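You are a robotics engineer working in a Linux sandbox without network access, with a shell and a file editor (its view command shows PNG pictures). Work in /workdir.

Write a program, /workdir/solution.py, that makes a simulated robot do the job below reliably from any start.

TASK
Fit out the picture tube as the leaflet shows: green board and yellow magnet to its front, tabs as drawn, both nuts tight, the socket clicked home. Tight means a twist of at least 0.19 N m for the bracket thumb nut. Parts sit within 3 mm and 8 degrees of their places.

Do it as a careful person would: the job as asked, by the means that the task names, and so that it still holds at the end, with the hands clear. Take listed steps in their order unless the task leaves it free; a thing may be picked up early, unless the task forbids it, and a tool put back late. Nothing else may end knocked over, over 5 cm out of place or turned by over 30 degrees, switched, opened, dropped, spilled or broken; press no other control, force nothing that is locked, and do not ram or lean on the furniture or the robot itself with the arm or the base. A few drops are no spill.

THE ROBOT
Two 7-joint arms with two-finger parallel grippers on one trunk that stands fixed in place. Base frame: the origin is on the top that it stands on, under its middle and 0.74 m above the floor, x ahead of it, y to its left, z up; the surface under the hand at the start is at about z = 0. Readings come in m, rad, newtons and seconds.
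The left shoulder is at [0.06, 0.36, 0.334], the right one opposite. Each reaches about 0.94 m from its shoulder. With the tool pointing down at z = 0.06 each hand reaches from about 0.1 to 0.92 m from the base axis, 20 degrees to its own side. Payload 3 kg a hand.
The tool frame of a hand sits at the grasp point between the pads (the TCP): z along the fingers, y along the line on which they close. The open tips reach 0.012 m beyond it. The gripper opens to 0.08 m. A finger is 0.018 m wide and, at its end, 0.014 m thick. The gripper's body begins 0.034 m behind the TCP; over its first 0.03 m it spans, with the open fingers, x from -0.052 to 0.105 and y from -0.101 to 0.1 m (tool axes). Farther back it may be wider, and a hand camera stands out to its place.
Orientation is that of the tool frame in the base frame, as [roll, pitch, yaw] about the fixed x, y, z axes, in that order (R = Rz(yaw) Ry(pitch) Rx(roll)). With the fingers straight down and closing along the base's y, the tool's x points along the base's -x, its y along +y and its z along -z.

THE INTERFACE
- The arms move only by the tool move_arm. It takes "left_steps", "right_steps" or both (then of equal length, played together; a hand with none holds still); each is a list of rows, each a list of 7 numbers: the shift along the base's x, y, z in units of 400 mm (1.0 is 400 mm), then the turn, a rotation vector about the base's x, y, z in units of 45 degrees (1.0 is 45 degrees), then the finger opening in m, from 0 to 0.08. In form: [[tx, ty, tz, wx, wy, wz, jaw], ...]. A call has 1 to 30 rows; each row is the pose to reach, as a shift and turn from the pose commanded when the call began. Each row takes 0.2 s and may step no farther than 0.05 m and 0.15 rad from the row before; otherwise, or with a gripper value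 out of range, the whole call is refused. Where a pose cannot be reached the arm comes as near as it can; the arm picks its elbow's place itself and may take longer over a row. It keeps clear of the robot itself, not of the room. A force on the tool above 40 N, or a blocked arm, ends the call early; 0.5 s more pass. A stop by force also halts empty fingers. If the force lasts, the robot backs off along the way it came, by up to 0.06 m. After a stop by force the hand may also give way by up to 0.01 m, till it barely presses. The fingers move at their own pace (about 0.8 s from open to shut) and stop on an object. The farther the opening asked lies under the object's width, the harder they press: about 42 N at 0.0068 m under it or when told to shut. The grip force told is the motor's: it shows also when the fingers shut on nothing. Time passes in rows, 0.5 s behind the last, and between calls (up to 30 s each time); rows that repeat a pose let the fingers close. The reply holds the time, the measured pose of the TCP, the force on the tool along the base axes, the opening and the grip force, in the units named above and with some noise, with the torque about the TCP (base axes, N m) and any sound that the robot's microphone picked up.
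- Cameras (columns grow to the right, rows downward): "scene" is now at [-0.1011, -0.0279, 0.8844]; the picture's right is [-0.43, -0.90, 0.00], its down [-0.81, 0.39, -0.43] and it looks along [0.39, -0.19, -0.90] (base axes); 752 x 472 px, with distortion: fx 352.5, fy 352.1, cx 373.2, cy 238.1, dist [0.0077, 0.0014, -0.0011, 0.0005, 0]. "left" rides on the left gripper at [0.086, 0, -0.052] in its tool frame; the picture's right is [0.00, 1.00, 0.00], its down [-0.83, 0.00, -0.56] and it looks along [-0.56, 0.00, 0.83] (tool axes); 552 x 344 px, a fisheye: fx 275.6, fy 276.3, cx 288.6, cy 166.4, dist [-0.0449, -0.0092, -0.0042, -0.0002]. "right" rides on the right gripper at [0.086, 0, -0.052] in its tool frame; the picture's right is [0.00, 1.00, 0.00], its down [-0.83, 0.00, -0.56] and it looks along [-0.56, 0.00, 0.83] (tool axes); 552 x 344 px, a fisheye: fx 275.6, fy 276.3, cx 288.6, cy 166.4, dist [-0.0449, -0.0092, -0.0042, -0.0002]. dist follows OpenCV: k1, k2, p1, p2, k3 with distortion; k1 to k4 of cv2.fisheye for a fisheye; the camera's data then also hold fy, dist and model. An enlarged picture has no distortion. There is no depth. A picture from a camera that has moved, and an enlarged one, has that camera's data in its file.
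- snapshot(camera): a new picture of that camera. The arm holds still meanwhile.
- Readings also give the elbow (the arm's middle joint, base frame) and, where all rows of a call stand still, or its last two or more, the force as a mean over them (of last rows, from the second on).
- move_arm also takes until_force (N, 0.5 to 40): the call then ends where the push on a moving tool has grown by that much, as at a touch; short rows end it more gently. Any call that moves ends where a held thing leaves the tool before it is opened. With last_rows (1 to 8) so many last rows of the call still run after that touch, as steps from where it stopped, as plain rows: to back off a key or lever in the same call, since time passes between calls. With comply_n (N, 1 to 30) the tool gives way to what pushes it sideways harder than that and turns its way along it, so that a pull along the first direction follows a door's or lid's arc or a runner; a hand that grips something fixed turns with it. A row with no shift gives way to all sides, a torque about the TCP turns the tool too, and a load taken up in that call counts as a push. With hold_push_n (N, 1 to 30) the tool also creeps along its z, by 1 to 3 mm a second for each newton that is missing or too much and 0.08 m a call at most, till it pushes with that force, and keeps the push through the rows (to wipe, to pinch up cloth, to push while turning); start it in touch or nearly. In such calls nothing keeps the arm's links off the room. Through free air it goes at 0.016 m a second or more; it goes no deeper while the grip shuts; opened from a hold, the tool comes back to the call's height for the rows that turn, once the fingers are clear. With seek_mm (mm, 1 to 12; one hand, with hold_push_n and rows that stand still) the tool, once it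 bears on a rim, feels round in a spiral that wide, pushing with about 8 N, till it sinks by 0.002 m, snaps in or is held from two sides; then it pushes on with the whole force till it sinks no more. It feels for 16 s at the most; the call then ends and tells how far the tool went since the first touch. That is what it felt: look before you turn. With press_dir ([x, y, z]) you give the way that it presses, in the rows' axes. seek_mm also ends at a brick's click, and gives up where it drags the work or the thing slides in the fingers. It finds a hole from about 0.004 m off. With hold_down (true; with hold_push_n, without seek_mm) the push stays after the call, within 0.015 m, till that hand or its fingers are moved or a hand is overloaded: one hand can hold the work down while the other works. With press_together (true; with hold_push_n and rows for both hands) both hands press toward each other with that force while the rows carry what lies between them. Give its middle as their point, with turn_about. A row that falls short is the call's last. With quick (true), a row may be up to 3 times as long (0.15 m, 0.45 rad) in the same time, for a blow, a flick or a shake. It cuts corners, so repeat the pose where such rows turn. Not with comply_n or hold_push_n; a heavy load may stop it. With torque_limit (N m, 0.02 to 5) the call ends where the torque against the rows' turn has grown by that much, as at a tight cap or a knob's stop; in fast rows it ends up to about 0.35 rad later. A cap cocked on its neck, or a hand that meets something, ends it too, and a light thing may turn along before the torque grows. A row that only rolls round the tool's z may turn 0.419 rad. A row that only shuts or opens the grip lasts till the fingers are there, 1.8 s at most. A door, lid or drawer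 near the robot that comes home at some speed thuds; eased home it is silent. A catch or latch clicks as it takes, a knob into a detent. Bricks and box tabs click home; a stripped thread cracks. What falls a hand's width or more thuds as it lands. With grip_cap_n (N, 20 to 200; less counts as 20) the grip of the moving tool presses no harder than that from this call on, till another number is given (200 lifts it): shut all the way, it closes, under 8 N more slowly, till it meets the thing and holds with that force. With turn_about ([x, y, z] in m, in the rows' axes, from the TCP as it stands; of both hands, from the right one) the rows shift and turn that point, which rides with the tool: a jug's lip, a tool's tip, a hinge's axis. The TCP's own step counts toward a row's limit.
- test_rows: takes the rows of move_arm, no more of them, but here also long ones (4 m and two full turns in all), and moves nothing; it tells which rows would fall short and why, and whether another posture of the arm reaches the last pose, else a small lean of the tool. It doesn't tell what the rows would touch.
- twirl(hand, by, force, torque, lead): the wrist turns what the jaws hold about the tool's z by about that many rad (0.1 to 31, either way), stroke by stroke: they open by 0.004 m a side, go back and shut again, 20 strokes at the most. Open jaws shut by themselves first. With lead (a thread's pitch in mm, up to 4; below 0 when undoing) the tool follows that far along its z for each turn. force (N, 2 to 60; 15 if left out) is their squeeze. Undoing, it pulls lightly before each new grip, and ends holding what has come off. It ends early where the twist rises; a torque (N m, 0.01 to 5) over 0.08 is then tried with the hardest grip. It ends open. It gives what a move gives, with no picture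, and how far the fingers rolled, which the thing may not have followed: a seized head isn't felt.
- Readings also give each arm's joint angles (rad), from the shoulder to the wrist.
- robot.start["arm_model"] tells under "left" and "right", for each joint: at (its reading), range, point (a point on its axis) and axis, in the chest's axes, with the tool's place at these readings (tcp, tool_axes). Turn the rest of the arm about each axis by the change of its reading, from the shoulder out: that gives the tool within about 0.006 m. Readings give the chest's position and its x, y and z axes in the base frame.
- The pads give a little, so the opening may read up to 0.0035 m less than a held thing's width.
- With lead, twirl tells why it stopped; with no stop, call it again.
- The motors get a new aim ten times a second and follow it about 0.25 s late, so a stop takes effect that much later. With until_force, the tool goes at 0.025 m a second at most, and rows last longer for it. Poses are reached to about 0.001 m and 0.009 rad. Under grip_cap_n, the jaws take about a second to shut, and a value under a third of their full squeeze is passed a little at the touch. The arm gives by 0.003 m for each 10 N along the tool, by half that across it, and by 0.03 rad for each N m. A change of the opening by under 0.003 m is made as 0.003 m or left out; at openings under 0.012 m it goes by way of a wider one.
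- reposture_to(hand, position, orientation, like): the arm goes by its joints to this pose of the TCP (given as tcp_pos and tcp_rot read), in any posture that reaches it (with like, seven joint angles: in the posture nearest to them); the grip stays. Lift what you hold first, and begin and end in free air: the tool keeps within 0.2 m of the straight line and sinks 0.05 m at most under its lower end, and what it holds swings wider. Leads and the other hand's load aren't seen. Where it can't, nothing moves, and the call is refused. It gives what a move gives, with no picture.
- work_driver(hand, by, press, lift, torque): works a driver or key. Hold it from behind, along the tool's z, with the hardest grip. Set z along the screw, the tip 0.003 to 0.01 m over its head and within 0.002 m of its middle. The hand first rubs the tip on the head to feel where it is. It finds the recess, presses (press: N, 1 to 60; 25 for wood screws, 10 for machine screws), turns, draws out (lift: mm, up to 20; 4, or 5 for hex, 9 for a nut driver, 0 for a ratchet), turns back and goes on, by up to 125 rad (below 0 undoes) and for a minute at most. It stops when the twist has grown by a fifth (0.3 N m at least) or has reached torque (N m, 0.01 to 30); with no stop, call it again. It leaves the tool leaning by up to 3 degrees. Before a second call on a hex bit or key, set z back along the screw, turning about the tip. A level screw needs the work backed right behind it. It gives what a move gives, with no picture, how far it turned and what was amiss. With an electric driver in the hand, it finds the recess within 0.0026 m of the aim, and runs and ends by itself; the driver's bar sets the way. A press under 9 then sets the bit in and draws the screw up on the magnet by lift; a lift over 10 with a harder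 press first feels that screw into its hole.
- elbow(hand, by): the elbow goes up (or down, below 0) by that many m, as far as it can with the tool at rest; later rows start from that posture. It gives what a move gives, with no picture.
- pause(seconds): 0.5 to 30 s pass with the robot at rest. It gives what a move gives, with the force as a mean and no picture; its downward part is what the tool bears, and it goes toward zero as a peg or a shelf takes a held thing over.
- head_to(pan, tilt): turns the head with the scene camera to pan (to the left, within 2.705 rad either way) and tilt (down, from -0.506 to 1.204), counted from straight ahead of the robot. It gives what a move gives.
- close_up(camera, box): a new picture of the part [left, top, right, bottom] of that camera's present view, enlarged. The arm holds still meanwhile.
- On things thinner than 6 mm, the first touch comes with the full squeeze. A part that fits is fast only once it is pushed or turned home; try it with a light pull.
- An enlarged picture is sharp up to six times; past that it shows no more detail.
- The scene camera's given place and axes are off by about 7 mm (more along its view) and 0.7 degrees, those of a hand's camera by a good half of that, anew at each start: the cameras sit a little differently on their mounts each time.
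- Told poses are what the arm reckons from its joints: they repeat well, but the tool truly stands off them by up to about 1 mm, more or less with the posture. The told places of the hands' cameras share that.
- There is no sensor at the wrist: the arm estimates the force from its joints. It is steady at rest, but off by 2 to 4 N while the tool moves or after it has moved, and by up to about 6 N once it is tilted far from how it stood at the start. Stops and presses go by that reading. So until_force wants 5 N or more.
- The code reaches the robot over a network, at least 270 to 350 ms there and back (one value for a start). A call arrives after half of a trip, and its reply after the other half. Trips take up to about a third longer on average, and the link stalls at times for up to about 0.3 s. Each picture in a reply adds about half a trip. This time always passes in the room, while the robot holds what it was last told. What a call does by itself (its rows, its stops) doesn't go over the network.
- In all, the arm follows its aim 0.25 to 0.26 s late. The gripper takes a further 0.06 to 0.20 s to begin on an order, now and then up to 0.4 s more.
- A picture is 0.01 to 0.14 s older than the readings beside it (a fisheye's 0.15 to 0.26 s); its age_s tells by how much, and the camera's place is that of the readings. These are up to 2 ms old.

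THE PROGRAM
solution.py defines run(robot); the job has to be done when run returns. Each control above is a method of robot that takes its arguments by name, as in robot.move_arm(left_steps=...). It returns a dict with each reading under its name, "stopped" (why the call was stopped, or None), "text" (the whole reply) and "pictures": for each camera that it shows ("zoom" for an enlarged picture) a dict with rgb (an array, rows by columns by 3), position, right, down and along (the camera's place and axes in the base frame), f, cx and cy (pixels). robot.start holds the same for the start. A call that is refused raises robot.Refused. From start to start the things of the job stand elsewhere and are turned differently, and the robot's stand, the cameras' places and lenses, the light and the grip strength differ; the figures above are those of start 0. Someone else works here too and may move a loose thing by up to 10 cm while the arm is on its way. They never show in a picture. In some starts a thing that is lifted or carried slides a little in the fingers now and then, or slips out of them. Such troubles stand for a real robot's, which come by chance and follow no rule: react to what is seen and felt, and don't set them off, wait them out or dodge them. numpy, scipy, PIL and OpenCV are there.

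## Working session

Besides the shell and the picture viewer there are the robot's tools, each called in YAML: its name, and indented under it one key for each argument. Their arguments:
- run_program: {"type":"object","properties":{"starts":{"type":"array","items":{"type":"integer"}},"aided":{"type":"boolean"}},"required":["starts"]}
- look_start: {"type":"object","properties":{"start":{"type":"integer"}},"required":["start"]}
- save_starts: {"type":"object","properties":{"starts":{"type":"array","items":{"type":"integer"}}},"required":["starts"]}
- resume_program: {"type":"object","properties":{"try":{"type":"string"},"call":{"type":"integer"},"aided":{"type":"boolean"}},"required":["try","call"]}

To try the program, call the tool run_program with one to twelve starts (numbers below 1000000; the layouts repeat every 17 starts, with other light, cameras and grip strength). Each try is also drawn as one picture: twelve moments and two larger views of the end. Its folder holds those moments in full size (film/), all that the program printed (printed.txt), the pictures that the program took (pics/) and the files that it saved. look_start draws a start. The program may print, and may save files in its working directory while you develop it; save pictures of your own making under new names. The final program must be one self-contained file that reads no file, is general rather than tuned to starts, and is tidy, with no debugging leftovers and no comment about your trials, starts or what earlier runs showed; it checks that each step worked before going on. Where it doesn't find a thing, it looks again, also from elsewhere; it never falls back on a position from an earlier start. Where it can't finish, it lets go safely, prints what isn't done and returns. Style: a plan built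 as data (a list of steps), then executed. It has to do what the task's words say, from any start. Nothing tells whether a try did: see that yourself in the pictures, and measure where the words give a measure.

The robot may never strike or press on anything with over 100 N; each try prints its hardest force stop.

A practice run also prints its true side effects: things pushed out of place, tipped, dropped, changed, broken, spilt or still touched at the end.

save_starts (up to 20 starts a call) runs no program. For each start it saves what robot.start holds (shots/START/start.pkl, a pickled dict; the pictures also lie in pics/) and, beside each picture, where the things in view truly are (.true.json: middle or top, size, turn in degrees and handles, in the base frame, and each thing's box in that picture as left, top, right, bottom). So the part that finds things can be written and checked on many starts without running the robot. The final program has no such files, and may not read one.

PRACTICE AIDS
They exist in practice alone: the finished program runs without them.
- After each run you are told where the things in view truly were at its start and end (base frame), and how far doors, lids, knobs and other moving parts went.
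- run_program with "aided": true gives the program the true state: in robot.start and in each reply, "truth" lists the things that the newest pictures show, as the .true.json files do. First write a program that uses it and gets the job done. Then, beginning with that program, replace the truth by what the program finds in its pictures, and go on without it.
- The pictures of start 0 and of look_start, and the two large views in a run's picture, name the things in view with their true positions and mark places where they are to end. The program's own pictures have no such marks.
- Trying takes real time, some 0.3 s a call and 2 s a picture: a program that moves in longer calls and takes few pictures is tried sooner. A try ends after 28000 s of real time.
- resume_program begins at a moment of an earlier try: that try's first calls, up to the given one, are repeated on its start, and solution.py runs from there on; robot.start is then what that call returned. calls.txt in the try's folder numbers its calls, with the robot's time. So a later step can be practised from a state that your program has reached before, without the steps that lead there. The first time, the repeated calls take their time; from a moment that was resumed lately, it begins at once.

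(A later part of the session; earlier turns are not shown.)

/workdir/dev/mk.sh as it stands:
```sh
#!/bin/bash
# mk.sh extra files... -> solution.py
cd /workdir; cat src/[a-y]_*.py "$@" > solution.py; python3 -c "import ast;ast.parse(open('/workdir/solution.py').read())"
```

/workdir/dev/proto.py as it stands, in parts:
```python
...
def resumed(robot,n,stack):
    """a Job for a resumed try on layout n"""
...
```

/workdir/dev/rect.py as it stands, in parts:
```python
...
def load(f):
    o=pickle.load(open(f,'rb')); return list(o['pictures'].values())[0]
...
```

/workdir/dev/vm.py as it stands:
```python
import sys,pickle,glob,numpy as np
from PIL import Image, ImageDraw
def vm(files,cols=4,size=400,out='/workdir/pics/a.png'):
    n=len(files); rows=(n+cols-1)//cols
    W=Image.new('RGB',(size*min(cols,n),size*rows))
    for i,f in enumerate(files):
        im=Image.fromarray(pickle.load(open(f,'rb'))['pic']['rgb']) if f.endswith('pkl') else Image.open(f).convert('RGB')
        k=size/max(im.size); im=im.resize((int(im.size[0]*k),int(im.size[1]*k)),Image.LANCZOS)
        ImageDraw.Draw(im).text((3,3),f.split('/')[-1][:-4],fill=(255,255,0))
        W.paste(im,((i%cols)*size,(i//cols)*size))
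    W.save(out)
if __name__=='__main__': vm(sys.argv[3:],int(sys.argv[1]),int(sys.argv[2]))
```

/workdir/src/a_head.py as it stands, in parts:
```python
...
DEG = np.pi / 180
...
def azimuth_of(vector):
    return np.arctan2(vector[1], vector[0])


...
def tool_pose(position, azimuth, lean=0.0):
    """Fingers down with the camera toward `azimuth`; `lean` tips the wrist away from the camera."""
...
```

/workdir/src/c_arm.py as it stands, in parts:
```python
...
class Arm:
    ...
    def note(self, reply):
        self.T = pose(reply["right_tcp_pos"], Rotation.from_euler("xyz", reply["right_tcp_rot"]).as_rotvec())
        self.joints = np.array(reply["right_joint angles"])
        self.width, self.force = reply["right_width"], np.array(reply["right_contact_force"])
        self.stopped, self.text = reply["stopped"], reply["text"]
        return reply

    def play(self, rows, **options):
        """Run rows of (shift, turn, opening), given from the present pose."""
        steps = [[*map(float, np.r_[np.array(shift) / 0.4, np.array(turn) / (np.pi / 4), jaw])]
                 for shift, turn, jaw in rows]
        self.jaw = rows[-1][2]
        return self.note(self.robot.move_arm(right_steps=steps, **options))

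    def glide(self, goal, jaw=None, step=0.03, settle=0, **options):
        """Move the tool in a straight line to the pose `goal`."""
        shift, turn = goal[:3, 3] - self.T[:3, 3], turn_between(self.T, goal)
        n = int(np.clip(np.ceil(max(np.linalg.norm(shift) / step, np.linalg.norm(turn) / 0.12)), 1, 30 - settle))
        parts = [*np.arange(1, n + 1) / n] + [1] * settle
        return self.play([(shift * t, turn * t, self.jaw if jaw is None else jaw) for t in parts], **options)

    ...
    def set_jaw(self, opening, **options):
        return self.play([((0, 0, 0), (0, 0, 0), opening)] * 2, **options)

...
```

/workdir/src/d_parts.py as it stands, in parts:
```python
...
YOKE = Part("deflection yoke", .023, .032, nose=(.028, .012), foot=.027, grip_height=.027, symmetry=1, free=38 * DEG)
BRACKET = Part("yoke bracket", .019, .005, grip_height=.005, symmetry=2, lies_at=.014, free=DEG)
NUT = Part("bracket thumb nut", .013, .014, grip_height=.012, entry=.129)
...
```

View /workdir/start0/pics/000_scene.png

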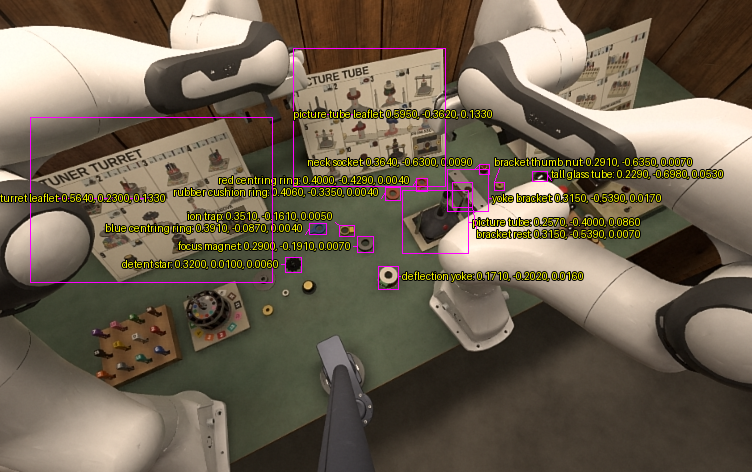

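```bash
cd /workdir; ls runs/011_start15 runs/012_start15 runs/007_start1 pics; cat dev/r1.py dev/r2.py; python3 - <<'E'
import pickle
d=pickle.load(open('/workdir/shots/0/start.pkl','rb'))
print(d.keys()); print({k:(v if k!='rgb' else v.shape) for k,v in d['pictures']['right'].items()})
E
cat shots/0/pics/000_scene.true.json | head -c 2500
```

```text
pics:
a.png
b.png
m0.png
m1.png

runs/007_start1:
calls.txt
film
film.png
pics
printed.txt
solution.py
v0.pkl
v0_right.png
v1.pkl
v1_right.png
v3.pkl
v3_right.png
v4.pkl
v4_right.png
v5.pkl
v5_right.png
v6.pkl
v6_right.png
z0.pkl
z0_zoom.png
z1.pkl
z1_zoom.png

runs/011_start15:
calls.txt
film
film.png
pics
printed.txt
solution.py
v003_survey0.pkl
v005_survey1.pkl
v007_survey2.pkl
v011_pre_cushion.pkl
v019_over_cushion.pkl
v021_down_cushion.pkl
v024_done_cushion.pkl
v028_pre_deflection.pkl
v036_over_deflection.pkl
v038_down_deflection.pkl
v041_done_deflection.pkl
v046_pre_yoke.pkl

runs/012_start15:
calls.txt
film
film.png
pics
printed.txt
solution.py
v003_survey0.pkl
v005_survey1.pkl
v007_survey2.pkl
v011_pre_cushion.pkl
v017_beside_cushion.pkl
v019_over_cushion.pkl
v021_down_cushion.pkl
v024_done_cushion.pkl
v028_pre_deflection.pkl
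v034_beside_deflection.pkl
v036_over_deflection.pkl
v038_down_deflection.pkl
v041_done_deflection.pkl
v047_pre_yoke.pkl
v056_beside_yoke.pkl
v058_over_yoke.pkl
v060_down_yoke.pkl
v063_done_yoke.pkl
v067_pre_thumb.pkl
def run(robot):
    J=Job(Logged(robot)); J.survey(); A=J.arm
    J.fit(CUSHION,.068,0); J.fit(YOKE,.076,0); J.fit(BRACKET,.108,90)
    at=J.nut(1,.113)
    print(robot.test_rows(right_steps=[[0,0,0,0,0,a,0.034] for a in (0.5,1,1.5,2,-0.5,-1,-1.5,-2)])['text'])
    for k in range(2):
        o=A.note(J.r.twirl(hand='right',by=1.5,lead=1.0,torque=0.25)); print(o['text'])
        o=J.zoom(A.T[:3,3],0.04,'tw'); print([(t['centre'],t['yaw'],t['tilt'],t['foot_top_z']) for t in o['truth'] if t['name']==NUT.name])
def run(robot):
    J=resumed(robot,15,[(YOKE,.076,0),(BRACKET,.108,90)]); A=J.arm; A.jaw=0; A.robot=robot
    def see(r):
        o=robot.snapshot(camera='right'); print('%.2f'%(azimuth_of(A.T[:3,0])/DEG),r['right_ft_torque'],r['right_contact_force'],r['right_gripper_force'],A.width,A.stopped, [(t['yaw'],t['centre'][:2]) for t in o['truth'] if t['name'] in (NUT.name,'picture tube') and t['centre'][2]>0.05],[l for l in r['text'].split('\n') if not l.startswith(('left','right','chest','head','time'))])
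    z=np.array([0,0,-1.]); o=np.zeros(3)
    def back(h=0.132):
        A.set_jaw(0.034); A.glide(tool_pose((0.2563,-0.5177,h),-np.pi/2+0.6))
    see(A.play([(o,z*a,0) for a in (0.1,0.2,0.3)]))
    see(robot.pause(seconds=0.5)); see(robot.pause(seconds=2))
    back(); see(A.note(robot.twirl(hand='right',by=0.6,torque=0.3)))
    back(); see(A.note(robot.twirl(hand='right',by=0.6,torque=0.5)))
    back(0.128); see(A.set_jaw(0))
    see(A.play([(o,z*a,0) for a in (0.1,0.2,0.3)]))
    see(robot.pause(seconds=0.5))
    see(A.play([(o,z*a,0) for a in (0.3,0.6)]))
    see(robot.pause(seconds=0.5))
    see(A.set_jaw(0.034))
dict_keys(['stopped', 'text', 'time_s', 'left_tcp_pos', 'left_tcp_rot', 'left_contact_force', 'left_ft_torque', 'left_width', 'left_gripper_force', 'left_joint angles', 'left_elbow', 'right_tcp_pos', 'right_tcp_rot', 'right_contact_force', 'right_ft_torque', 'right_width', 'right_gripper_force', 'right_joint angles', 'right_elbow', 'chest position', 'chest axes', 'head pan, tilt', 'pictures', 'arm_model'])
{'position': array([ 0.2025, -0.4389,  0.3892]), 'right': array([0.0013, 1.    , 0.0026]), 'down': array([ 0.8275, -0.0026,  0.5615]), 'along': array([ 0.5615,  0.0014, -0.8275]), 'f': 275.6, 'cx': 288.6, 'cy': 166.4, 'fy': 276.3, 'dist': array([-0.0449, -0.0092, -0.0042, -0.0002]), 'model': 'fisheye', 'age_s': 0.184, 'rgb': (344, 552, 3)}
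{"time_s": 0.0, "things": [{"name": "rubber cushion ring", "centre": [0.406, -0.335, 0.004], "size": [0.042, 0.042, 0.008], "yaw": 113.0, "tilt": 0, "foot_top_z": [0.0, 0.008], "box": [385, 187, 400, 200]}, {"name": "deflection yoke", "centre": [0.171, -0.202, 0.016], "size": [0.054, 0.055, 0.032], "yaw": -148.0, "tilt": 0, "foot_top_z": [0.0, 0.032], "box": [378, 266, 398, 289]}, {"name": "yoke bracket", "centre": [0.315, -0.539, 0.017], "size": [0.156, 0.038, 0.005], "yaw": 4.0, "tilt": 0, "foot_top_z": [0.014, 0.019], "box": [447, 169, 488, 211]}, {"name": "red centring ring", "centre": [0.4, -0.429, 0.004], "size": [0.034, 0.048, 0.008], "yaw": -141.0, "tilt": 0, "foot_top_z": [0.0, 0.008], "box": [416, 178, 427, 191]}, {"name": "blue centring ring", "centre": [0.391, -0.087, 0.004], "size": [0.034, 0.048, 0.008], "yaw": -178.0, "tilt": 0, "foot_top_z": [0.0, 0.008], "box": [309, 223, 326, 234]}, {"name": "focus magnet", "centre": [0.29, -0.191, 0.007], "size": [0.045, 0.045, 0.014], "yaw": -97.0, "tilt": 0, "foot_top_z": [0.0, 0.014], "box": [357, 236, 373, 252]}, {"name": "ion trap", "centre": [0.351, -0.161, 0.005], "size": [0.029, 0.04, 0.01], "yaw": -19.0, "tilt": 0, "foot_top_z": [0.0, 0.01], "box": [339, 225, 354, 236]}, {"name": "bracket thumb nut", "centre": [0.157, -0.523, 0.007], "size": [0.026, 0.026, 0.014], "yaw": -157.0, "tilt": 0, "foot_top_z": [0.0, 0.014]}, {"name": "bracket thumb nut", "centre": [0.291, -0.635, 0.007], "size": [0.026, 0.026, 0.014], "yaw": -96.0, "tilt": 0, "foot_top_z": [0.0, 0.014], "box": [494, 182, 504, 190]}, {"name": "neck socket", "centre": [0.364, -0.63, 0.009], "size": [0.026, 0.026, 0.018], "yaw": -165.0, "tilt": 0, "foot_top_z": [0.0, 0.018], "box": [479, 164, 489, 174]}, {"name": "picture tube", "centre": [0.257, -0.4,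 0.086], "size": [0.16, 0.116, 0.172], "yaw": -90.0, "tilt": 0, "foot_top_z": [0.0, 0.172], "box": [402, 190, 468, 253]}, {"name": "bracket rest", "centre": [0.315, -0.539, 0.007], "size": [0.044, 0.09, 0.014], "yaw": -86.0, "tilt": 0, "foot_top_z": [0.0, 0.014], "box": [452, 182, 472, 207]}, {"name": "picture tube leaflet", "centre": [0.595, -0.362, 0.133], "size": [0.42, 0.193, 0.265], "yaw": -99.0, "tilt": 0, "foot_top_z": [0.0, 0.265], "box": [293, 48, 445, 186]}, {"name": "turret leaflet", "centre": [0.564, 0.23, 0.133], "size": [0.42, 0.193, 0.265], "yaw": -90.0, "tilt": 0, "foot_top_z": [0.0, 0.265], "box": [30, 117, 272, 282]}, {"name": "tall glass tube", "centre": [0.229, -0.698, 0.
```

```bash
cd /workdir; python3 dev/vm.py 4 440 runs/012_start15/v0{11,17,19,24,28,34,36,41,47,56,63,67}*.pkl; cp pics/a.png pics/b.png; python3 dev/vm.py 2 900 runs/012_start15/v00{3,5,7}*.pkl; python3 - <<'E'
import pickle
d=pickle.load(open('/workdir/runs/012_start15/v011_pre_cushion.pkl','rb'))
print({k:(v if k!='rgb' else v.shape) for k,v in d['pic'].items()})
E
```

```text
{'position': array([ 0.2655, -0.2436,  0.1712]), 'right': array([-0.408,  0.913,  0.003]), 'down': array([ 0.9081,  0.4062, -0.1019]), 'along': array([-0.0942, -0.0389, -0.9948]), 'f': 909.5, 'cx': 281.1, 'cy': -20.9, 'age_s': 0.246, 'rgb': (552, 552, 3)}
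```

View /workdir/pics/b.png

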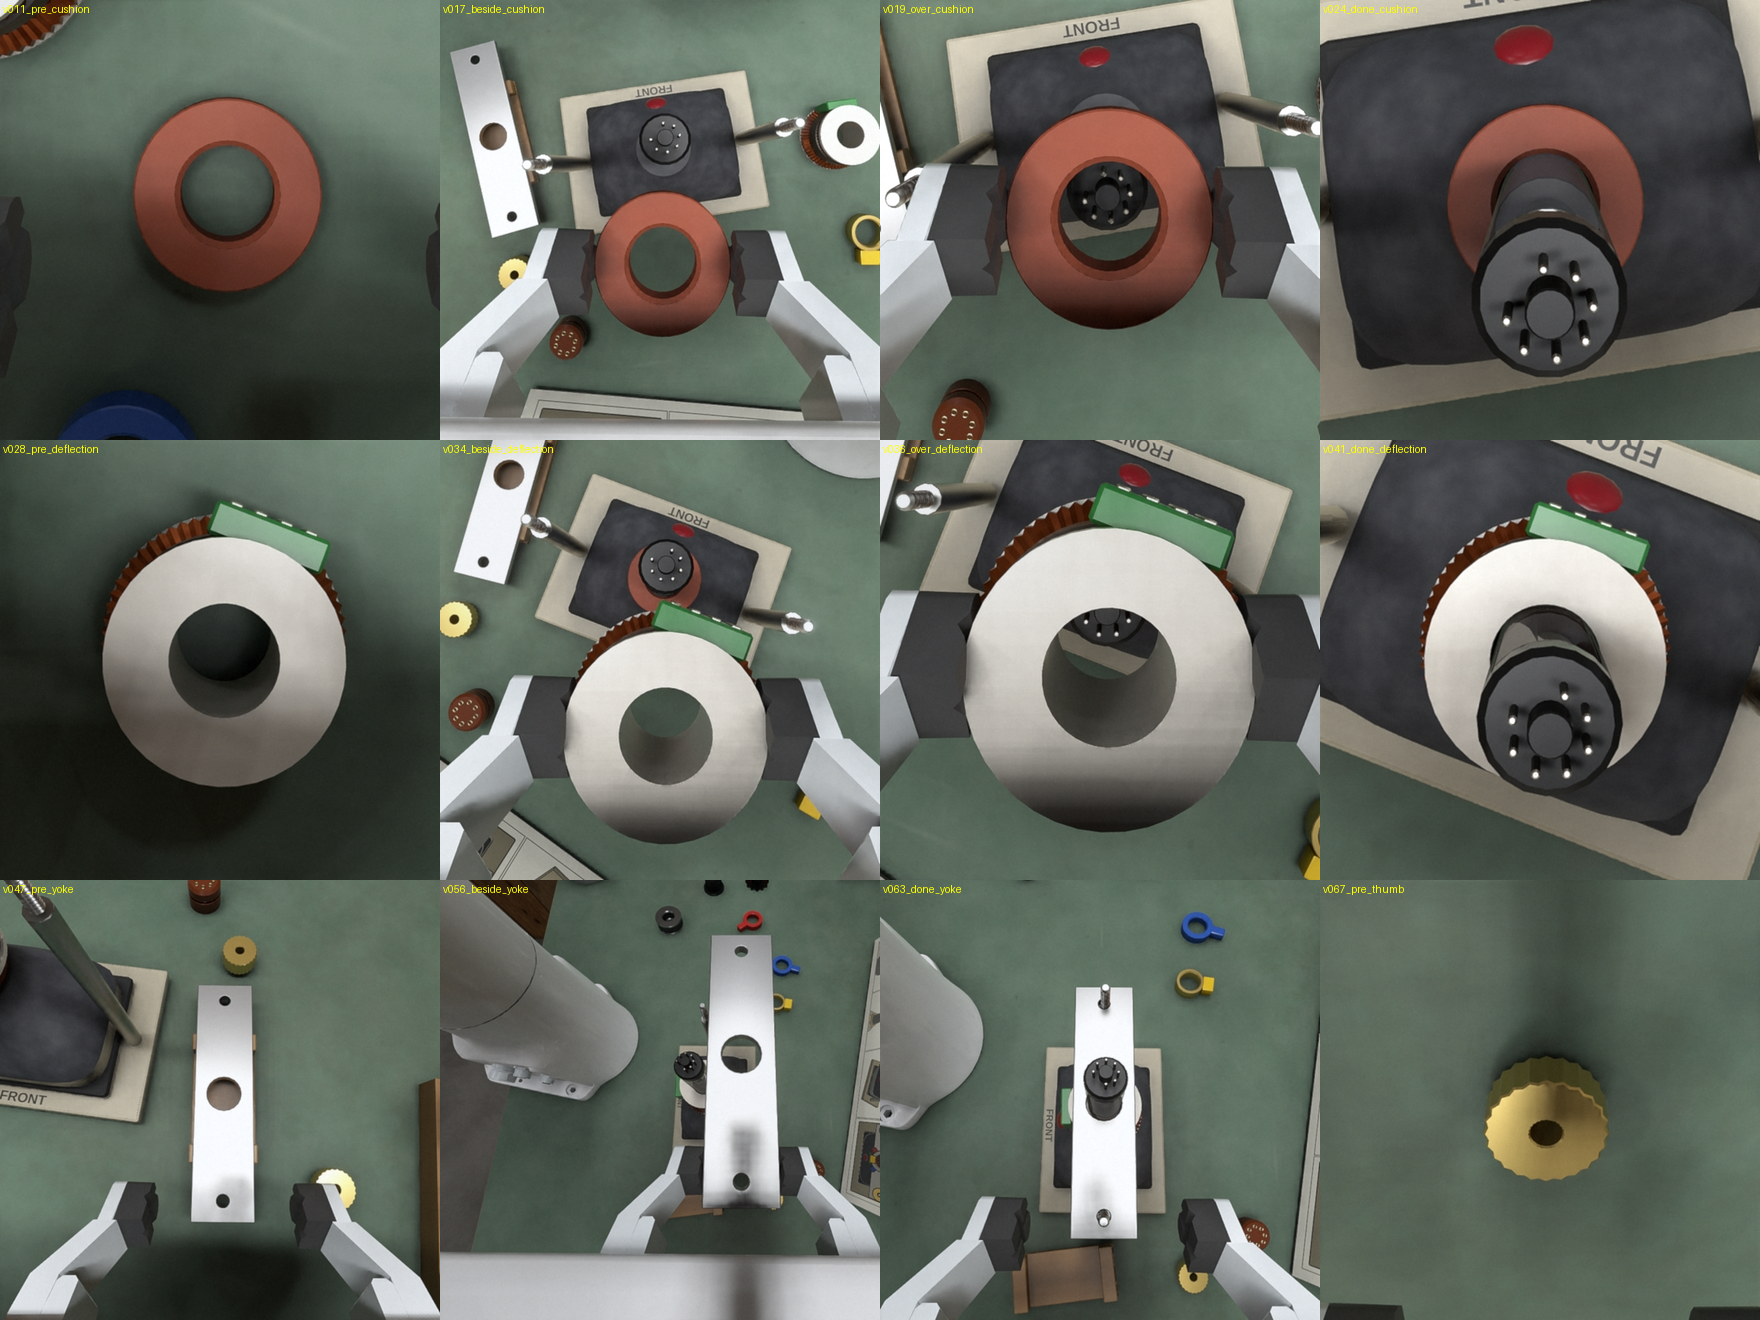

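View /workdir/pics/a.png

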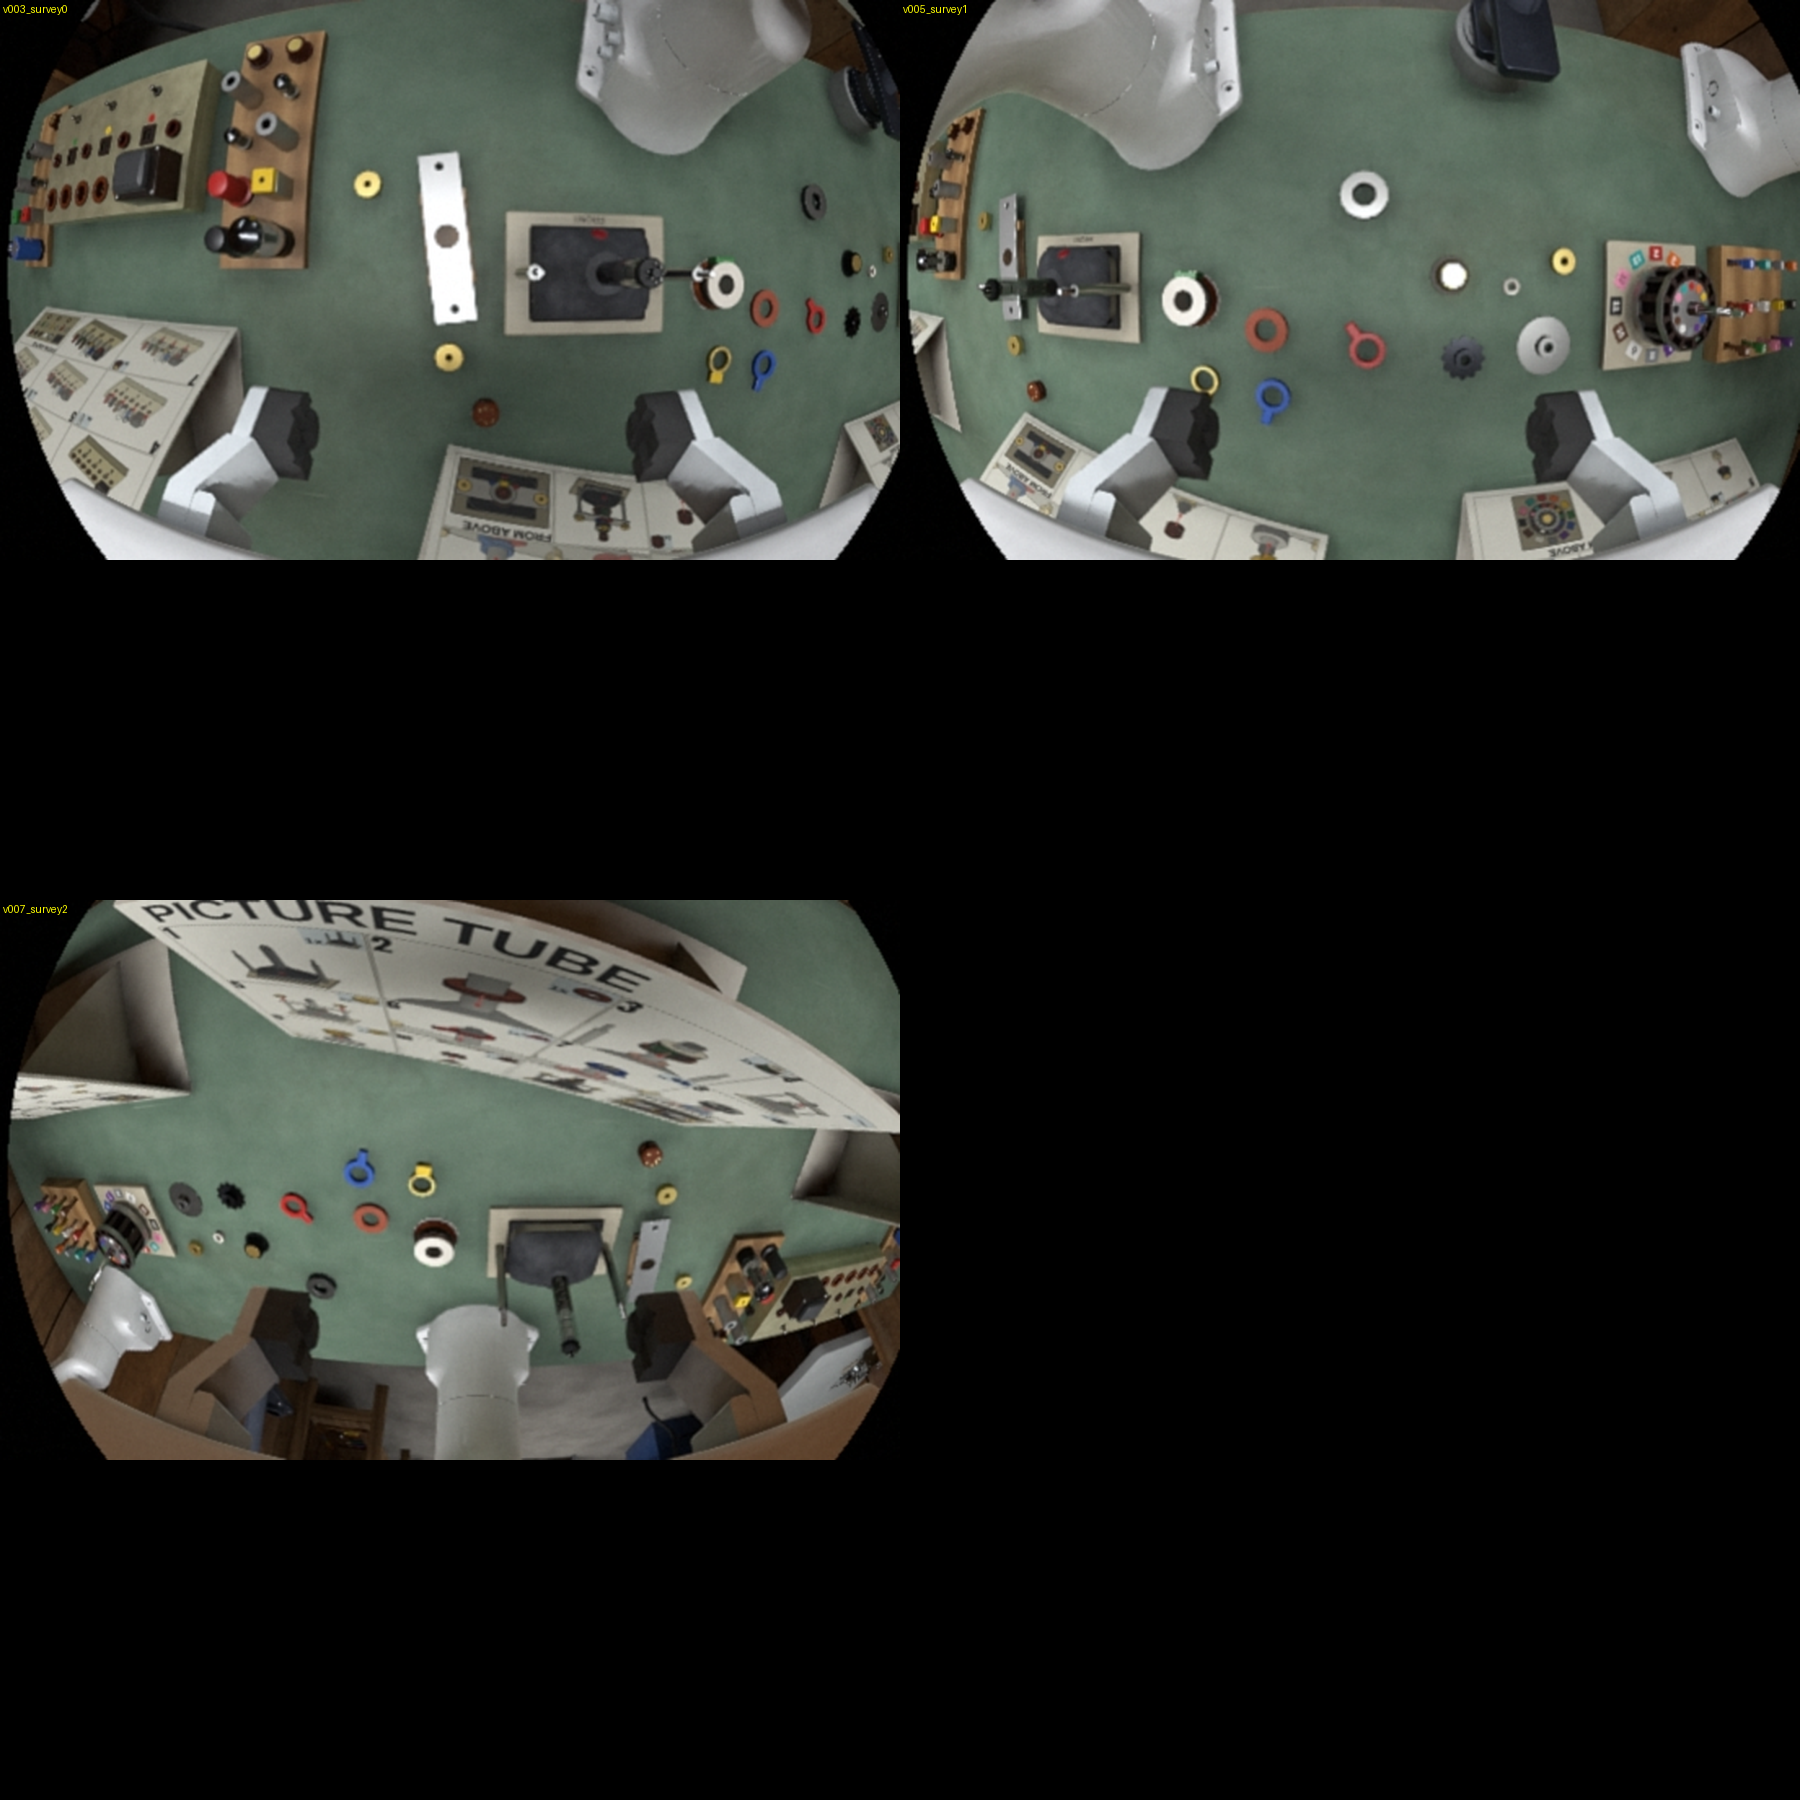

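```bash
cd /workdir; cat runs/020_start15/printed.txt | cut -c1-260; tail -30 runs/019_start15/printed.txt | cut -c1-260; tail -5 runs/018_start15/calls.txt | cut -c1-300; tail -25 runs/018_start15/solution.py
```

```text
-89.21 [0.09, -0.04, 0.28] [0.0, -1.7, 2.5] 34.9 0.0251 None [(-27.0, [0.256, -0.518]), (-91.0, [0.257, -0.452])] []
-89.21 [0.03, -0.24, -0.02] [-1.1, -0.5, 5.5] 35.0 0.0251 None [(-27.0, [0.256, -0.518]), (-91.0, [0.257, -0.452])] []
-89.21 [-0.03, 0.06, 0.18] [0.2, -1.4, 2.6] 35.5 0.0251 None [(-27.0, [0.256, -0.518]), (-91.0, [0.257, -0.452])] []
-89.90 [-0.21, 0.21, 0.06] [0.8, 0.3, 1.1] 0.0 0.0393 None [(-27.0, [0.256, -0.518]), (-91.0, [0.257, -0.452])] ['fingers rolled: 0.593', 'strokes: 1']
-90.07 [-0.47, -0.09, 0.03] [-0.5, 3.1, 0.7] 0.1 0.0393 None [(-27.0, [0.256, -0.518]), (-91.0, [0.257, -0.452])] ['fingers rolled: 0.593', 'strokes: 1']
-55.52 [-0.16, 0.06, -0.09] [0.8, -0.8, -0.7] 34.7 0.0251 None [(-27.0, [0.256, -0.518]), (-91.0, [0.258, -0.452])] []
-72.25 [-0.25, -0.07, 0.29] [-0.7, 1.0, 1.1] 35.1 0.0245 None [(-27.0, [0.256, -0.518]), (-91.0, [0.258, -0.452])] []
-72.25 [-0.32, -0.19, 0.13] [-0.5, 1.4, 3.0] 35.0 0.0245 None [(-27.0, [0.256, -0.518]), (-91.0, [0.258, -0.452])] []
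-106.68 [-0.31, -0.03, 0.37] [0.8, 1.6, 2.2] 35.0 0.0249 None [(-27.0, [0.256, -0.518]), (-91.0, [0.258, -0.452])] []
-106.68 [-0.23, 0.17, 0.3] [1.2, 1.6, 1.8] 34.7 0.0249 None [(-27.0, [0.256, -0.518]), (-91.0, [0.258, -0.452])] []
-107.20 [-0.45, 0.01, 0.12] [0.6, 2.4, 1.7] 0.1 0.0348 None [(-27.0, [0.256, -0.518]), (-91.0, [0.258, -0.452])] []
0 -73.28 [-0.05, -0.04, 0.22] [0.6, 0.9, 4.7] None  []
1 -74.43 [-0.09, 0.33, 0.26] [2.2, 1.8, 3.1] None [(-27.0, [0.256, -0.518]), (-91.0, [0.257, -0.452])] []
2 -75.40 [-0.26, 0.01, 0.14] [2.4, 2.8, 4.5] None  []
3 -76.49 [-0.12, 0.32, 0.3] [3.6, 1.9, 2.8] None [(-28.0, [0.256, -0.518]), (-91.0, [0.257, -0.452])] []
4 -77.69 [-0.16, -0.21, 0.29] [0.3, -0.1, 4.4] None  []
5 -79.01 [-0.14, 0.16, 0.27] [0.8, 1.5, 0.9] None [(-28.0, [0.256, -0.518]), (-91.0, [0.257, -0.452])] []
6 -80.33 [-0.11, -0.15, 0.22] [-0.1, 1.9, -0.8] None  []
7 -81.36 [-0.34, -0.22, 0.16] [-1.6, 2.3, 2.8] None [(-29.0, [0.256, -0.518]), (-91.0, [0.257, -0.452])] []
8 -82.39 [-0.29, 0.11, 0.17] [0.2, 2.9, 0.5] None  []
9 -83.59 [-0.27, 0.19, 0.2] [1.9, 0.4, 0.3] None [(-29.0, [0.256, -0.518]), (-91.0, [0.257, -0.452])] []
10 -84.80 [-0.13, 0.04, 0.26] [0.4, -0.1, 1.2] None  []
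11 -86.00 [-0.01, 0.05, 0.17] [0.8, 1.9, 1.5] None [(-29.0, [0.256, -0.518]), (-91.0, [0.257, -0.452])] []
[-0.07, 0.19, 0.29]
[-0.05, 0.08, 0.06] -86.23
[-0.04, 0.08, 0.08]
169 321.4 s move_arm
170 324.5 s move_arm
171 326.2 s move_arm
172 326.5 s close_up
173 328.4 s pause
        A.reach([at(part.entry+0.005),at(z+0.008)])
        s.zoom(p*(1,1,0)+UP*0.13,0.04,'over_nut')
        A.glide(at(z),until_force=6,step=0.003); print('  underside at',A.T[2,3]-tool[2,3]+z)
        s.zoom(p*(1,1,0)+UP*0.13,0.04,'down_nut')
        A.load=None
        return at
def resumed(robot,n,stack):
    """a Job for a resumed try on layout n"""
    st=pickle.load(open('/workdir/shots/%d/start.pkl'%n,'rb')) if 'arm_model' not in robot.start else robot.start
    robot.start={**st,**robot.start}
    J=Job(Logged(robot)); ty={0:-.4,1:-.25,2:-.45,3:-.4,4:-.25,5:-.35,6:-.4,7:-.35,8:-.35,9:-.35,10:-.4,11:-.35,12:-.35,13:-.45,14:-.35,15:-.45,16:-.35}[n]
    J.tube=level((0.257,ty,0),np.pi)
    J.fixed=[WALL,Block((0.125,ty-0.323),0,(0.135,0.055),0.105),Block((0.15,ty-0.6),0,(0.1,0.2),0.11),Block((0.414,ty-0.565),0,(0.097,0.21),0.265,0.5),Block((0.564,ty+0.63),0,(0.097,0.21),0.265,0.5),Block((0.56,ty+0.05),0,(0.11,0.21),0.265,0.5)]
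    J.stack=[(p,J.tube@level((0,0,z),a*DEG)) for p,z,a in stack]; J.room(); J.arm.jaw=J.arm.width
    return J
def run(robot):
    J=resumed(robot,15,[(YOKE,.076,0),(BRACKET,.108,90)]); A=J.arm; A.jaw=0
    def see(tag):
        o=J.zoom(A.T[:3,3],0.06,tag); print([(t['centre'],t['yaw'],t['foot_top_z']) for t in o['truth'] if t['name'] in (NUT.name,'picture tube') and t['centre'][2]>0.05],'%.1f'%(azimuth_of(A.T[:3,0])/DEG))
    z=np.array([0,0,-1.]); o=np.zeros(3)
    for k in range(10):
        A.set_jaw(0.034); A.glide(tool_pose((0.2563,-0.5175,0.132),-np.pi/2+0.7))
        A.play([(o,o,0)]+[(o,z*a,0) for a in (0.35,0.7,1.05,1.4,1.4)],torque_limit=0.4); see('b')
        if A.stopped: break
    print(J.r.pause(seconds=1)['right_ft_torque'])
```

```bash
cd /workdir; cat > dev/r2.py <<'E'
def run(robot):
    J=resumed(robot,15,[(YOKE,.076,0),(BRACKET,.108,90)]); A=J.arm; A.jaw=0; A.robot=robot
    z=np.array([0,0,-1.]); o=np.zeros(3)
    def series(tag,n=16):
        r=[robot.pause(seconds=0.5) for _ in range(n)]; t=np.array([x['right_ft_torque'][2] for x in r])
        print(tag,'mean %.3f sd %.3f first %.3f last %.3f'%(t.mean(),t.std(),t[:n//2].mean(),t[n//2:].mean()),np.mean([x['right_contact_force'] for x in r],0),r[-1]['right_width'],flush=True)
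    def yaw():
        q=robot.snapshot(camera='right'); print([(t['yaw'],t['centre']) for t in q['truth'] if t['name'] in (NUT.name,'picture tube') and t['centre'][2]>0.05])
    print(A.set_jaw(0.034)['text'])
    for h in (0.132,0.129,0.1265):
        A.set_jaw(0.034); A.glide(tool_pose((0.2563,-0.5177,h),-np.pi/2+0.5))
        A.set_jaw(0); series('h %.4f shut'%h,10)
        A.play([(o,z*a,0) for a in (0.15,0.3,0.45)]); series('turned')
        A.play([(o,z*a,0) for a in (0.05,0.1,0.15,0.2,0.25)]); series('turned slow')
        A.set_jaw(0.034); series('open'); yaw()
E
dev/mk.sh dev/log.py dev/proto.py dev/r2.py
```

```text
(no output)
```

resume_program:
  try: "018_start15"
  call: 173
  aided: true

```text
start 15: the program ran to its end; ended at 581 s after 196 calls; force stops 0; side effects: none; picture: runs/021_start15/film.png
truly, at the start (base frame, m): rubber cushion ring middle [0.294, -0.23, 0.004], turned 54.0 degrees; deflection yoke middle [0.266, -0.306, 0.016], turned -91.0 degrees; yoke bracket middle [0.224, -0.584, 0.017], turned 7.0 degrees; red centring ring middle [0.306, -0.137, 0.004], turned -54.0 degrees; blue centring ring middle [0.366, -0.227, 0.004], turned 73.0 degrees; focus magnet middle [0.166, -0.137, 0.007], turned -115.0 degrees; ion trap middle [0.353, -0.296, 0.005], turned 81.0 degrees; bracket thumb nut middle [0.336, -0.581, 0.007], turned -172.0 degrees; bracket thumb nut middle [0.174, -0.661, 0.007], turned -92.0 degrees; neck socket middle [0.391, -0.546, 0.009], turned -86.0 degrees; picture tube leaflet middle [0.568, -0.399, 0.133], turned -103.0 degrees; picture tube middle [0.257, -0.45, 0.086], turned -90.0 degrees; bracket rest middle [0.224, -0.584, 0.007], turned -83.0 degrees; turret leaflet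 middle [0.564, 0.18, 0.133], turned -90.0 degrees; tall glass tube middle [0.229, -0.748, 0.053], turned -90.0 degrees; detent star middle [0.32, -0.04, 0.006], turned -90.0 degrees
truly, at the end (base frame, m): deflection yoke middle [0.257, -0.452, 0.092], turned -90.0 degrees; yoke bracket middle [0.257, -0.452, 0.111], turned 89.0 degrees; red centring ring middle [0.306, -0.137, 0.004], turned -54.0 degrees; blue centring ring middle [0.366, -0.227, 0.004], turned 73.0 degrees; focus magnet middle [0.166, -0.137, 0.007], turned -115.0 degrees; ion trap middle [0.353, -0.296, 0.005], turned 81.0 degrees; bracket thumb nut middle [0.256, -0.518, 0.12], turned -26.0 degrees; bracket thumb nut middle [0.174, -0.661, 0.007], turned -92.0 degrees; neck socket middle [0.391, -0.546, 0.009], turned -86.0 degrees; picture tube middle [0.257, -0.452, 0.086], turned -91.0 degrees; bracket rest middle [0.224, -0.584, 0.007], turned -83.0 degrees; tall glass tube middle [0.229, -0.748, 0.053], turned -90.0 degrees; yellow coil can middle [0.177, -0.748, 0.037], turned -90.0 degrees; tube shield middle [0.125, -0.748, 0.043], turned -90.0 degrees; black metal tube middle [0.229, -0.798, 0.036], turned -90.0 degrees; red metal tube middle [0.177, -0.798, 0.036], turned -90.0 degrees
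time_s: 330.0
left_tcp_pos: [0.4197, 0.36, 0.3501]
left_tcp_rot: [3.141, 0.0, 3.141]
left_contact_force: [-0.4, 1.0, 0.5]
left_mean force: [-0.42, 0.9, 0.51]
left_ft_torque: [-0.11, -0.09, 0.07]
left_width: 0.08
left_gripper_force: 0.1
left_joint angles: [0.305, -0.63, -0.272, 2.599, -0.175, 1.159, 0.152]
left_elbow: [-0.0489, 0.4179, 0.6358]
right_tcp_pos: [0.2565, -0.5174, 0.1319]
right_tcp_rot: [3.141, -0.002, -1.262]
right_contact_force: [0.5, 1.3, 2.4]
right_mean force: [0.66, 1.28, 2.56]
right_ft_torque: [-0.19, 0.0, 0.02]
right_width: 0.0346
right_gripper_force: 0.0
right_joint angles: [-2.421, -0.34, 1.538, 2.71, -2.45, -0.55, -0.237]
right_elbow: [0.192, -0.3539, 0.633]
right joints allow a turn about the tool's z of: [2.269, -3.84]
chest position: [0.0, 0.0, 0.334]
chest axes: [[1.0, 0.0, 0.0], [0.0, 1.0, 0.0], [0.0, 0.0, 1.0]]
head pan, tilt: [-0.794, 1.105]
h 0.1320 shut mean -0.202 sd 0.081 first -0.160 last -0.244 [0.72 3.03 2.03] 0.0249
turned mean -0.010 sd 0.074 first 0.016 last -0.036 [-0.9     0.25    3.0125] 0.0251
turned slow mean 0.098 sd 0.054 first 0.105 last 0.090 [ 0.8937 -0.1875  1.3   ] 0.0245
open mean 0.037 sd 0.008 first 0.038 last 0.036 [0.85 0.15 0.35] 0.0346
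[(-26.0, [0.256, -0.518, 0.12]), (-91.0, [0.257, -0.452, 0.086])]
h 0.1290 shut mean -0.092 sd 0.092 first -0.116 last -0.068 [2.32 1.94 2.95] 0.0251
turned mean 0.107 sd 0.099 first 0.111 last 0.103 [ 0.3438 -0.3562  1.825 ] 0.0251
turned slow mean 0.087 sd 0.054 first 0.109 last 0.066 [ 1.0063 -0.7188  0.3625] 0.0245
open mean 0.019 sd 0.009 first 0.022 last 0.016 [ 0.7875 -0.6187 -0.6125] 0.0346
[(-25.0, [0.256, -0.518, 0.12]), (-91.0, [0.257, -0.452, 0.086])]
h 0.1265 shut mean 0.018 sd 0.102 first 0.102 last -0.066 [0.76 0.63 3.09] 0.0251
turned mean -0.067 sd 0.099 first -0.082 last -0.051 [3.3687 2.9625 2.775 ] 0.0253
turned slow mean 0.121 sd 0.047 first 0.139 last 0.104 [0.8    0.6063 2.4375] 0.0247
open mean 0.060 sd 0.011 first 0.059 last 0.061 [1.2062 0.8688 1.3187] 0.0336
[(-26.0, [0.256, -0.518, 0.12]), (-91.0, [0.257, -0.452, 0.086])]
```

```bash
cd /workdir; cat > dev/r2.py <<'E'
def run(robot):
    J=resumed(robot,15,[(YOKE,.076,0),(BRACKET,.108,90)]); A=J.arm; A.jaw=0; A.robot=robot
    z=np.array([0,0,-1.]); o=np.zeros(3)
    def series(tag,n=8,y=True):
        r=[robot.pause(seconds=0.5) for _ in range(n)]; t=np.array([x['right_ft_torque'][2] for x in r])
        if y: q=robot.snapshot(camera='right'); y=[t['yaw'] for t in q['truth'] if t['name'] in (NUT.name,) and t['centre'][2]>0.05]
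        print(tag,'az %.1f'%(azimuth_of(A.T[:3,0])/DEG),y,'mean %.3f sd %.3f'%(t.mean(),t.std()),r[-1]['right_mean force'],r[-1]['right_width'],r[-1]['right_gripper_force'],flush=True)
    A.set_jaw(0.034); A.glide(tool_pose((0.2563,-0.5177,0.129),-np.pi/2-0.6)); series('open',3)
    for j in (0.024,0.021,0.018,0):
        A.set_jaw(j); series('jaw %.3f'%j)
    for k in range(10):
        A.play([(o,-z*0.09,0)]); series('undo',5)
    for k in range(22):
        A.play([(o,z*0.06,0)]); series('do',6)
    A.set_jaw(0.034); series('open',3)
E
dev/mk.sh dev/log.py dev/proto.py dev/r2.py
```

```text
(no output)
```

resume_program:
  try: "018_start15"
  call: 173
  aided: true

```text
start 15: the program ran to its end; ended at 668 s after 297 calls; force stops 0; side effects: none; picture: runs/022_start15/film.png
truly, at the start (base frame, m): rubber cushion ring middle [0.294, -0.23, 0.004], turned 54.0 degrees; deflection yoke middle [0.266, -0.306, 0.016], turned -91.0 degrees; yoke bracket middle [0.224, -0.584, 0.017], turned 7.0 degrees; red centring ring middle [0.306, -0.137, 0.004], turned -54.0 degrees; blue centring ring middle [0.366, -0.227, 0.004], turned 73.0 degrees; focus magnet middle [0.166, -0.137, 0.007], turned -115.0 degrees; ion trap middle [0.353, -0.296, 0.005], turned 81.0 degrees; bracket thumb nut middle [0.336, -0.581, 0.007], turned -172.0 degrees; bracket thumb nut middle [0.174, -0.661, 0.007], turned -92.0 degrees; neck socket middle [0.391, -0.546, 0.009], turned -86.0 degrees; picture tube leaflet middle [0.568, -0.399, 0.133], turned -103.0 degrees; picture tube middle [0.257, -0.45, 0.086], turned -90.0 degrees; bracket rest middle [0.224, -0.584, 0.007], turned -83.0 degrees; turret leaflet middle [0.564, 0.18, 0.133],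 turned -90.0 degrees; tall glass tube middle [0.229, -0.748, 0.053], turned -90.0 degrees; detent star middle [0.32, -0.04, 0.006], turned -90.0 degrees
truly, at the end (base frame, m): rubber cushion ring middle [0.258, -0.452, 0.072], turned 19.0 degrees; deflection yoke middle [0.257, -0.452, 0.092], turned -90.0 degrees; yoke bracket middle [0.257, -0.452, 0.111], turned 89.0 degrees; red centring ring middle [0.306, -0.137, 0.004], turned -54.0 degrees; blue centring ring middle [0.366, -0.227, 0.004], turned 73.0 degrees; focus magnet middle [0.166, -0.137, 0.007], turned -115.0 degrees; ion trap middle [0.353, -0.296, 0.005], turned 81.0 degrees; bracket thumb nut middle [0.256, -0.518, 0.12], turned -25.0 degrees; bracket thumb nut middle [0.174, -0.661, 0.007], turned -92.0 degrees; neck socket middle [0.391, -0.546, 0.009], turned -86.0 degrees; picture tube middle [0.257, -0.452, 0.086], turned -91.0 degrees; bracket rest middle [0.224, -0.584, 0.007], turned -83.0 degrees; tall glass tube middle [0.229, -0.748, 0.053], turned -90.0 degrees; yellow coil can middle [0.177, -0.748, 0.037], turned -90.0 degrees; tube shield middle [0.125, -0.748, 0.043], turned -90.0 degrees; black metal tube middle [0.229, -0.798, 0.036], turned -90.0 degrees
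26 sd 0.053 [1.05, 0.19, 3.03] 0.0249 33.7
jaw 0.000 az -124.9 [-23.0] mean -0.000 sd 0.052 [0.67, 0.01, 3.12] 0.0245 33.7
undo az -119.7 [-17.0] mean -0.176 sd 0.044 [0.22, 0.62, 1.96] 0.0245 33.7
undo az -114.2 [-11.0] mean -0.052 sd 0.013 [-1.13, 1.19, 2.21] 0.0245 33.4
undo az -109.2 [-6.0] mean -0.042 sd 0.058 [-0.71, 1.73, 2.74] 0.0245 33.3
undo az -103.9 [1.0] mean 0.020 sd 0.023 [0.42, 0.85, 1.29] 0.0245 32.9
undo az -98.6 [6.0] mean -0.132 sd 0.051 [-0.03, 1.37, 2.31] 0.0245 33.6
undo az -93.5 [11.0] mean 0.086 sd 0.051 [-0.81, 2.37, 2.59] 0.0245 33.2
undo az -88.5 [16.0] mean 0.084 sd 0.033 [-0.08, -0.6, 2.51] 0.0245 33.6
undo az -83.3 [22.0] mean 0.056 sd 0.066 [0.04, -0.15, 1.63] 0.0245 33.0
undo az -78.1 [27.0] mean 0.060 sd 0.055 [0.55, 0.96, 2.02] 0.0245 33.5
undo az -72.8 [32.0] mean -0.014 sd 0.052 [-0.06, 2.01, 0.76] 0.0245 33.2
do az -76.4 [29.0] mean 0.023 sd 0.064 [0.78, 0.85, 3.22] 0.0245 33.0
do az -79.8 [25.0] mean -0.000 sd 0.047 [1.94, 0.19, 1.37] 0.0245 33.3
do az -83.5 [22.0] mean -0.013 sd 0.046 [-0.49, 1.76, 0.53] 0.0245 32.8
do az -86.6 [18.0] mean 0.073 sd 0.059 [-0.68, 0.95, 1.86] 0.0245 33.9
do az -90.3 [15.0] mean 0.017 sd 0.054 [2.67, -0.51, 1.97] 0.0245 33.3
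do az -93.4 [12.0] mean -0.017 sd 0.063 [2.64, 0.75, 2.58] 0.0245 33.2
do az -96.9 [8.0] mean 0.072 sd 0.030 [0.8, 1.35, 3.09] 0.0245 33.8
do az -100.4 [5.0] mean 0.072 sd 0.052 [1.69, 1.1, 2.14] 0.0245 33.3
do az -103.7 [1.0] mean -0.080 sd 0.041 [1.05, 1.05, 1.49] 0.0245 32.7
do az -107.1 [-2.0] mean -0.013 sd 0.080 [2.18, 1.55, 0.27] 0.0245 33.3
do az -110.5 [-6.0] mean 0.050 sd 0.041 [1.45, 0.53, 1.2] 0.0245 32.8
do az -113.9 [-9.0] mean 0.040 sd 0.020 [1.17, -0.1, 2.31] 0.0245 33.2
do az -117.4 [-12.0] mean 0.162 sd 0.043 [0.47, -0.74, 3.76] 0.0245 33.0
do az -120.8 [-15.0] mean -0.052 sd 0.025 [-0.1, -0.21, 1.94] 0.0245 33.6
do az -123.9 [-18.0] mean 0.205 sd 0.021 [0.6, 0.57, 4.08] 0.0245 33.3
do az -127.4 [-20.0] mean 0.165 sd 0.019 [0.83, 1.3, 2.65] 0.0245 33.4
do az -131.0 [-23.0] mean 0.032 sd 0.017 [1.27, 0.44, 2.94] 0.0245 33.7
do az -134.1 [-24.0] mean 0.188 sd 0.027 [4.69, 2.12, 2.88] 0.0247 34.0
do az -137.7 [-24.0] mean 0.117 sd 0.029 [0.19, -0.53, 3.32] 0.0251 35.1
do az -141.2 [-25.0] mean 0.170 sd 0.021 [-0.98, 1.6, 2.26] 0.0251 35.2
do az -145.0 [-25.0] mean 0.020 sd 0.014 [-0.51, 1.5, 3.55] 0.0251 34.6
do az -148.5 [-25.0] mean 0.015 sd 0.031 [1.26, 0.88, 3.03] 0.0251 34.4
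open az -148.7 [-25.0] mean 0.027 sd 0.009 [1.33, 1.26, 2.15] 0.034 0.0
```

```bash
cd /workdir; cat > dev/r2.py <<'E'
def run(robot):
    J=resumed(robot,15,[(YOKE,.076,0),(BRACKET,.108,90)]); A=J.arm; A.jaw=0; A.robot=robot
    z=np.array([0,0,-1.]); o=np.zeros(3)
    def yaw():
        q=robot.snapshot(camera='right'); return [t['yaw'] for t in q['truth'] if t['name'] in (NUT.name,) and t['centre'][2]>0.05]
    def at(a,h=0.129): A.set_jaw(0.034); A.glide(tool_pose((0.2563,-0.5177,h),-np.pi/2+a))
    at(0,0.134); A.set_jaw(0)
    for k in range(7):
        r=A.play([(z*0.002,o,0)]*4); print('push',r['right_tcp_pos'][2],r['right_mean force'],r['right_width'],r['stopped'])
        if r['right_tcp_pos'][2]<0.127 or r['right_mean force'][2]>32: break
    A.play([(-z*0.002*(k+1),o,0.034)]*2)
    at(-0.5); A.set_jaw(0); A.play([(o,-z*a,0) for a in (0.3,0.6,0.9)]); print('undone',yaw())
    for f in (2,2,4,7,10,15,22,30,60):
        at(0.55); r=A.note(robot.twirl(hand='right',by=0.9,force=f)); print(f,yaw(),'%.1f'%(azimuth_of(A.T[:3,0])/DEG),[l for l in r['text'].split('\n') if not l.startswith(('left','right','chest','head','time'))],flush=True)
E
dev/mk.sh dev/log.py dev/proto.py dev/r2.py
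```

```text
(no output)
```

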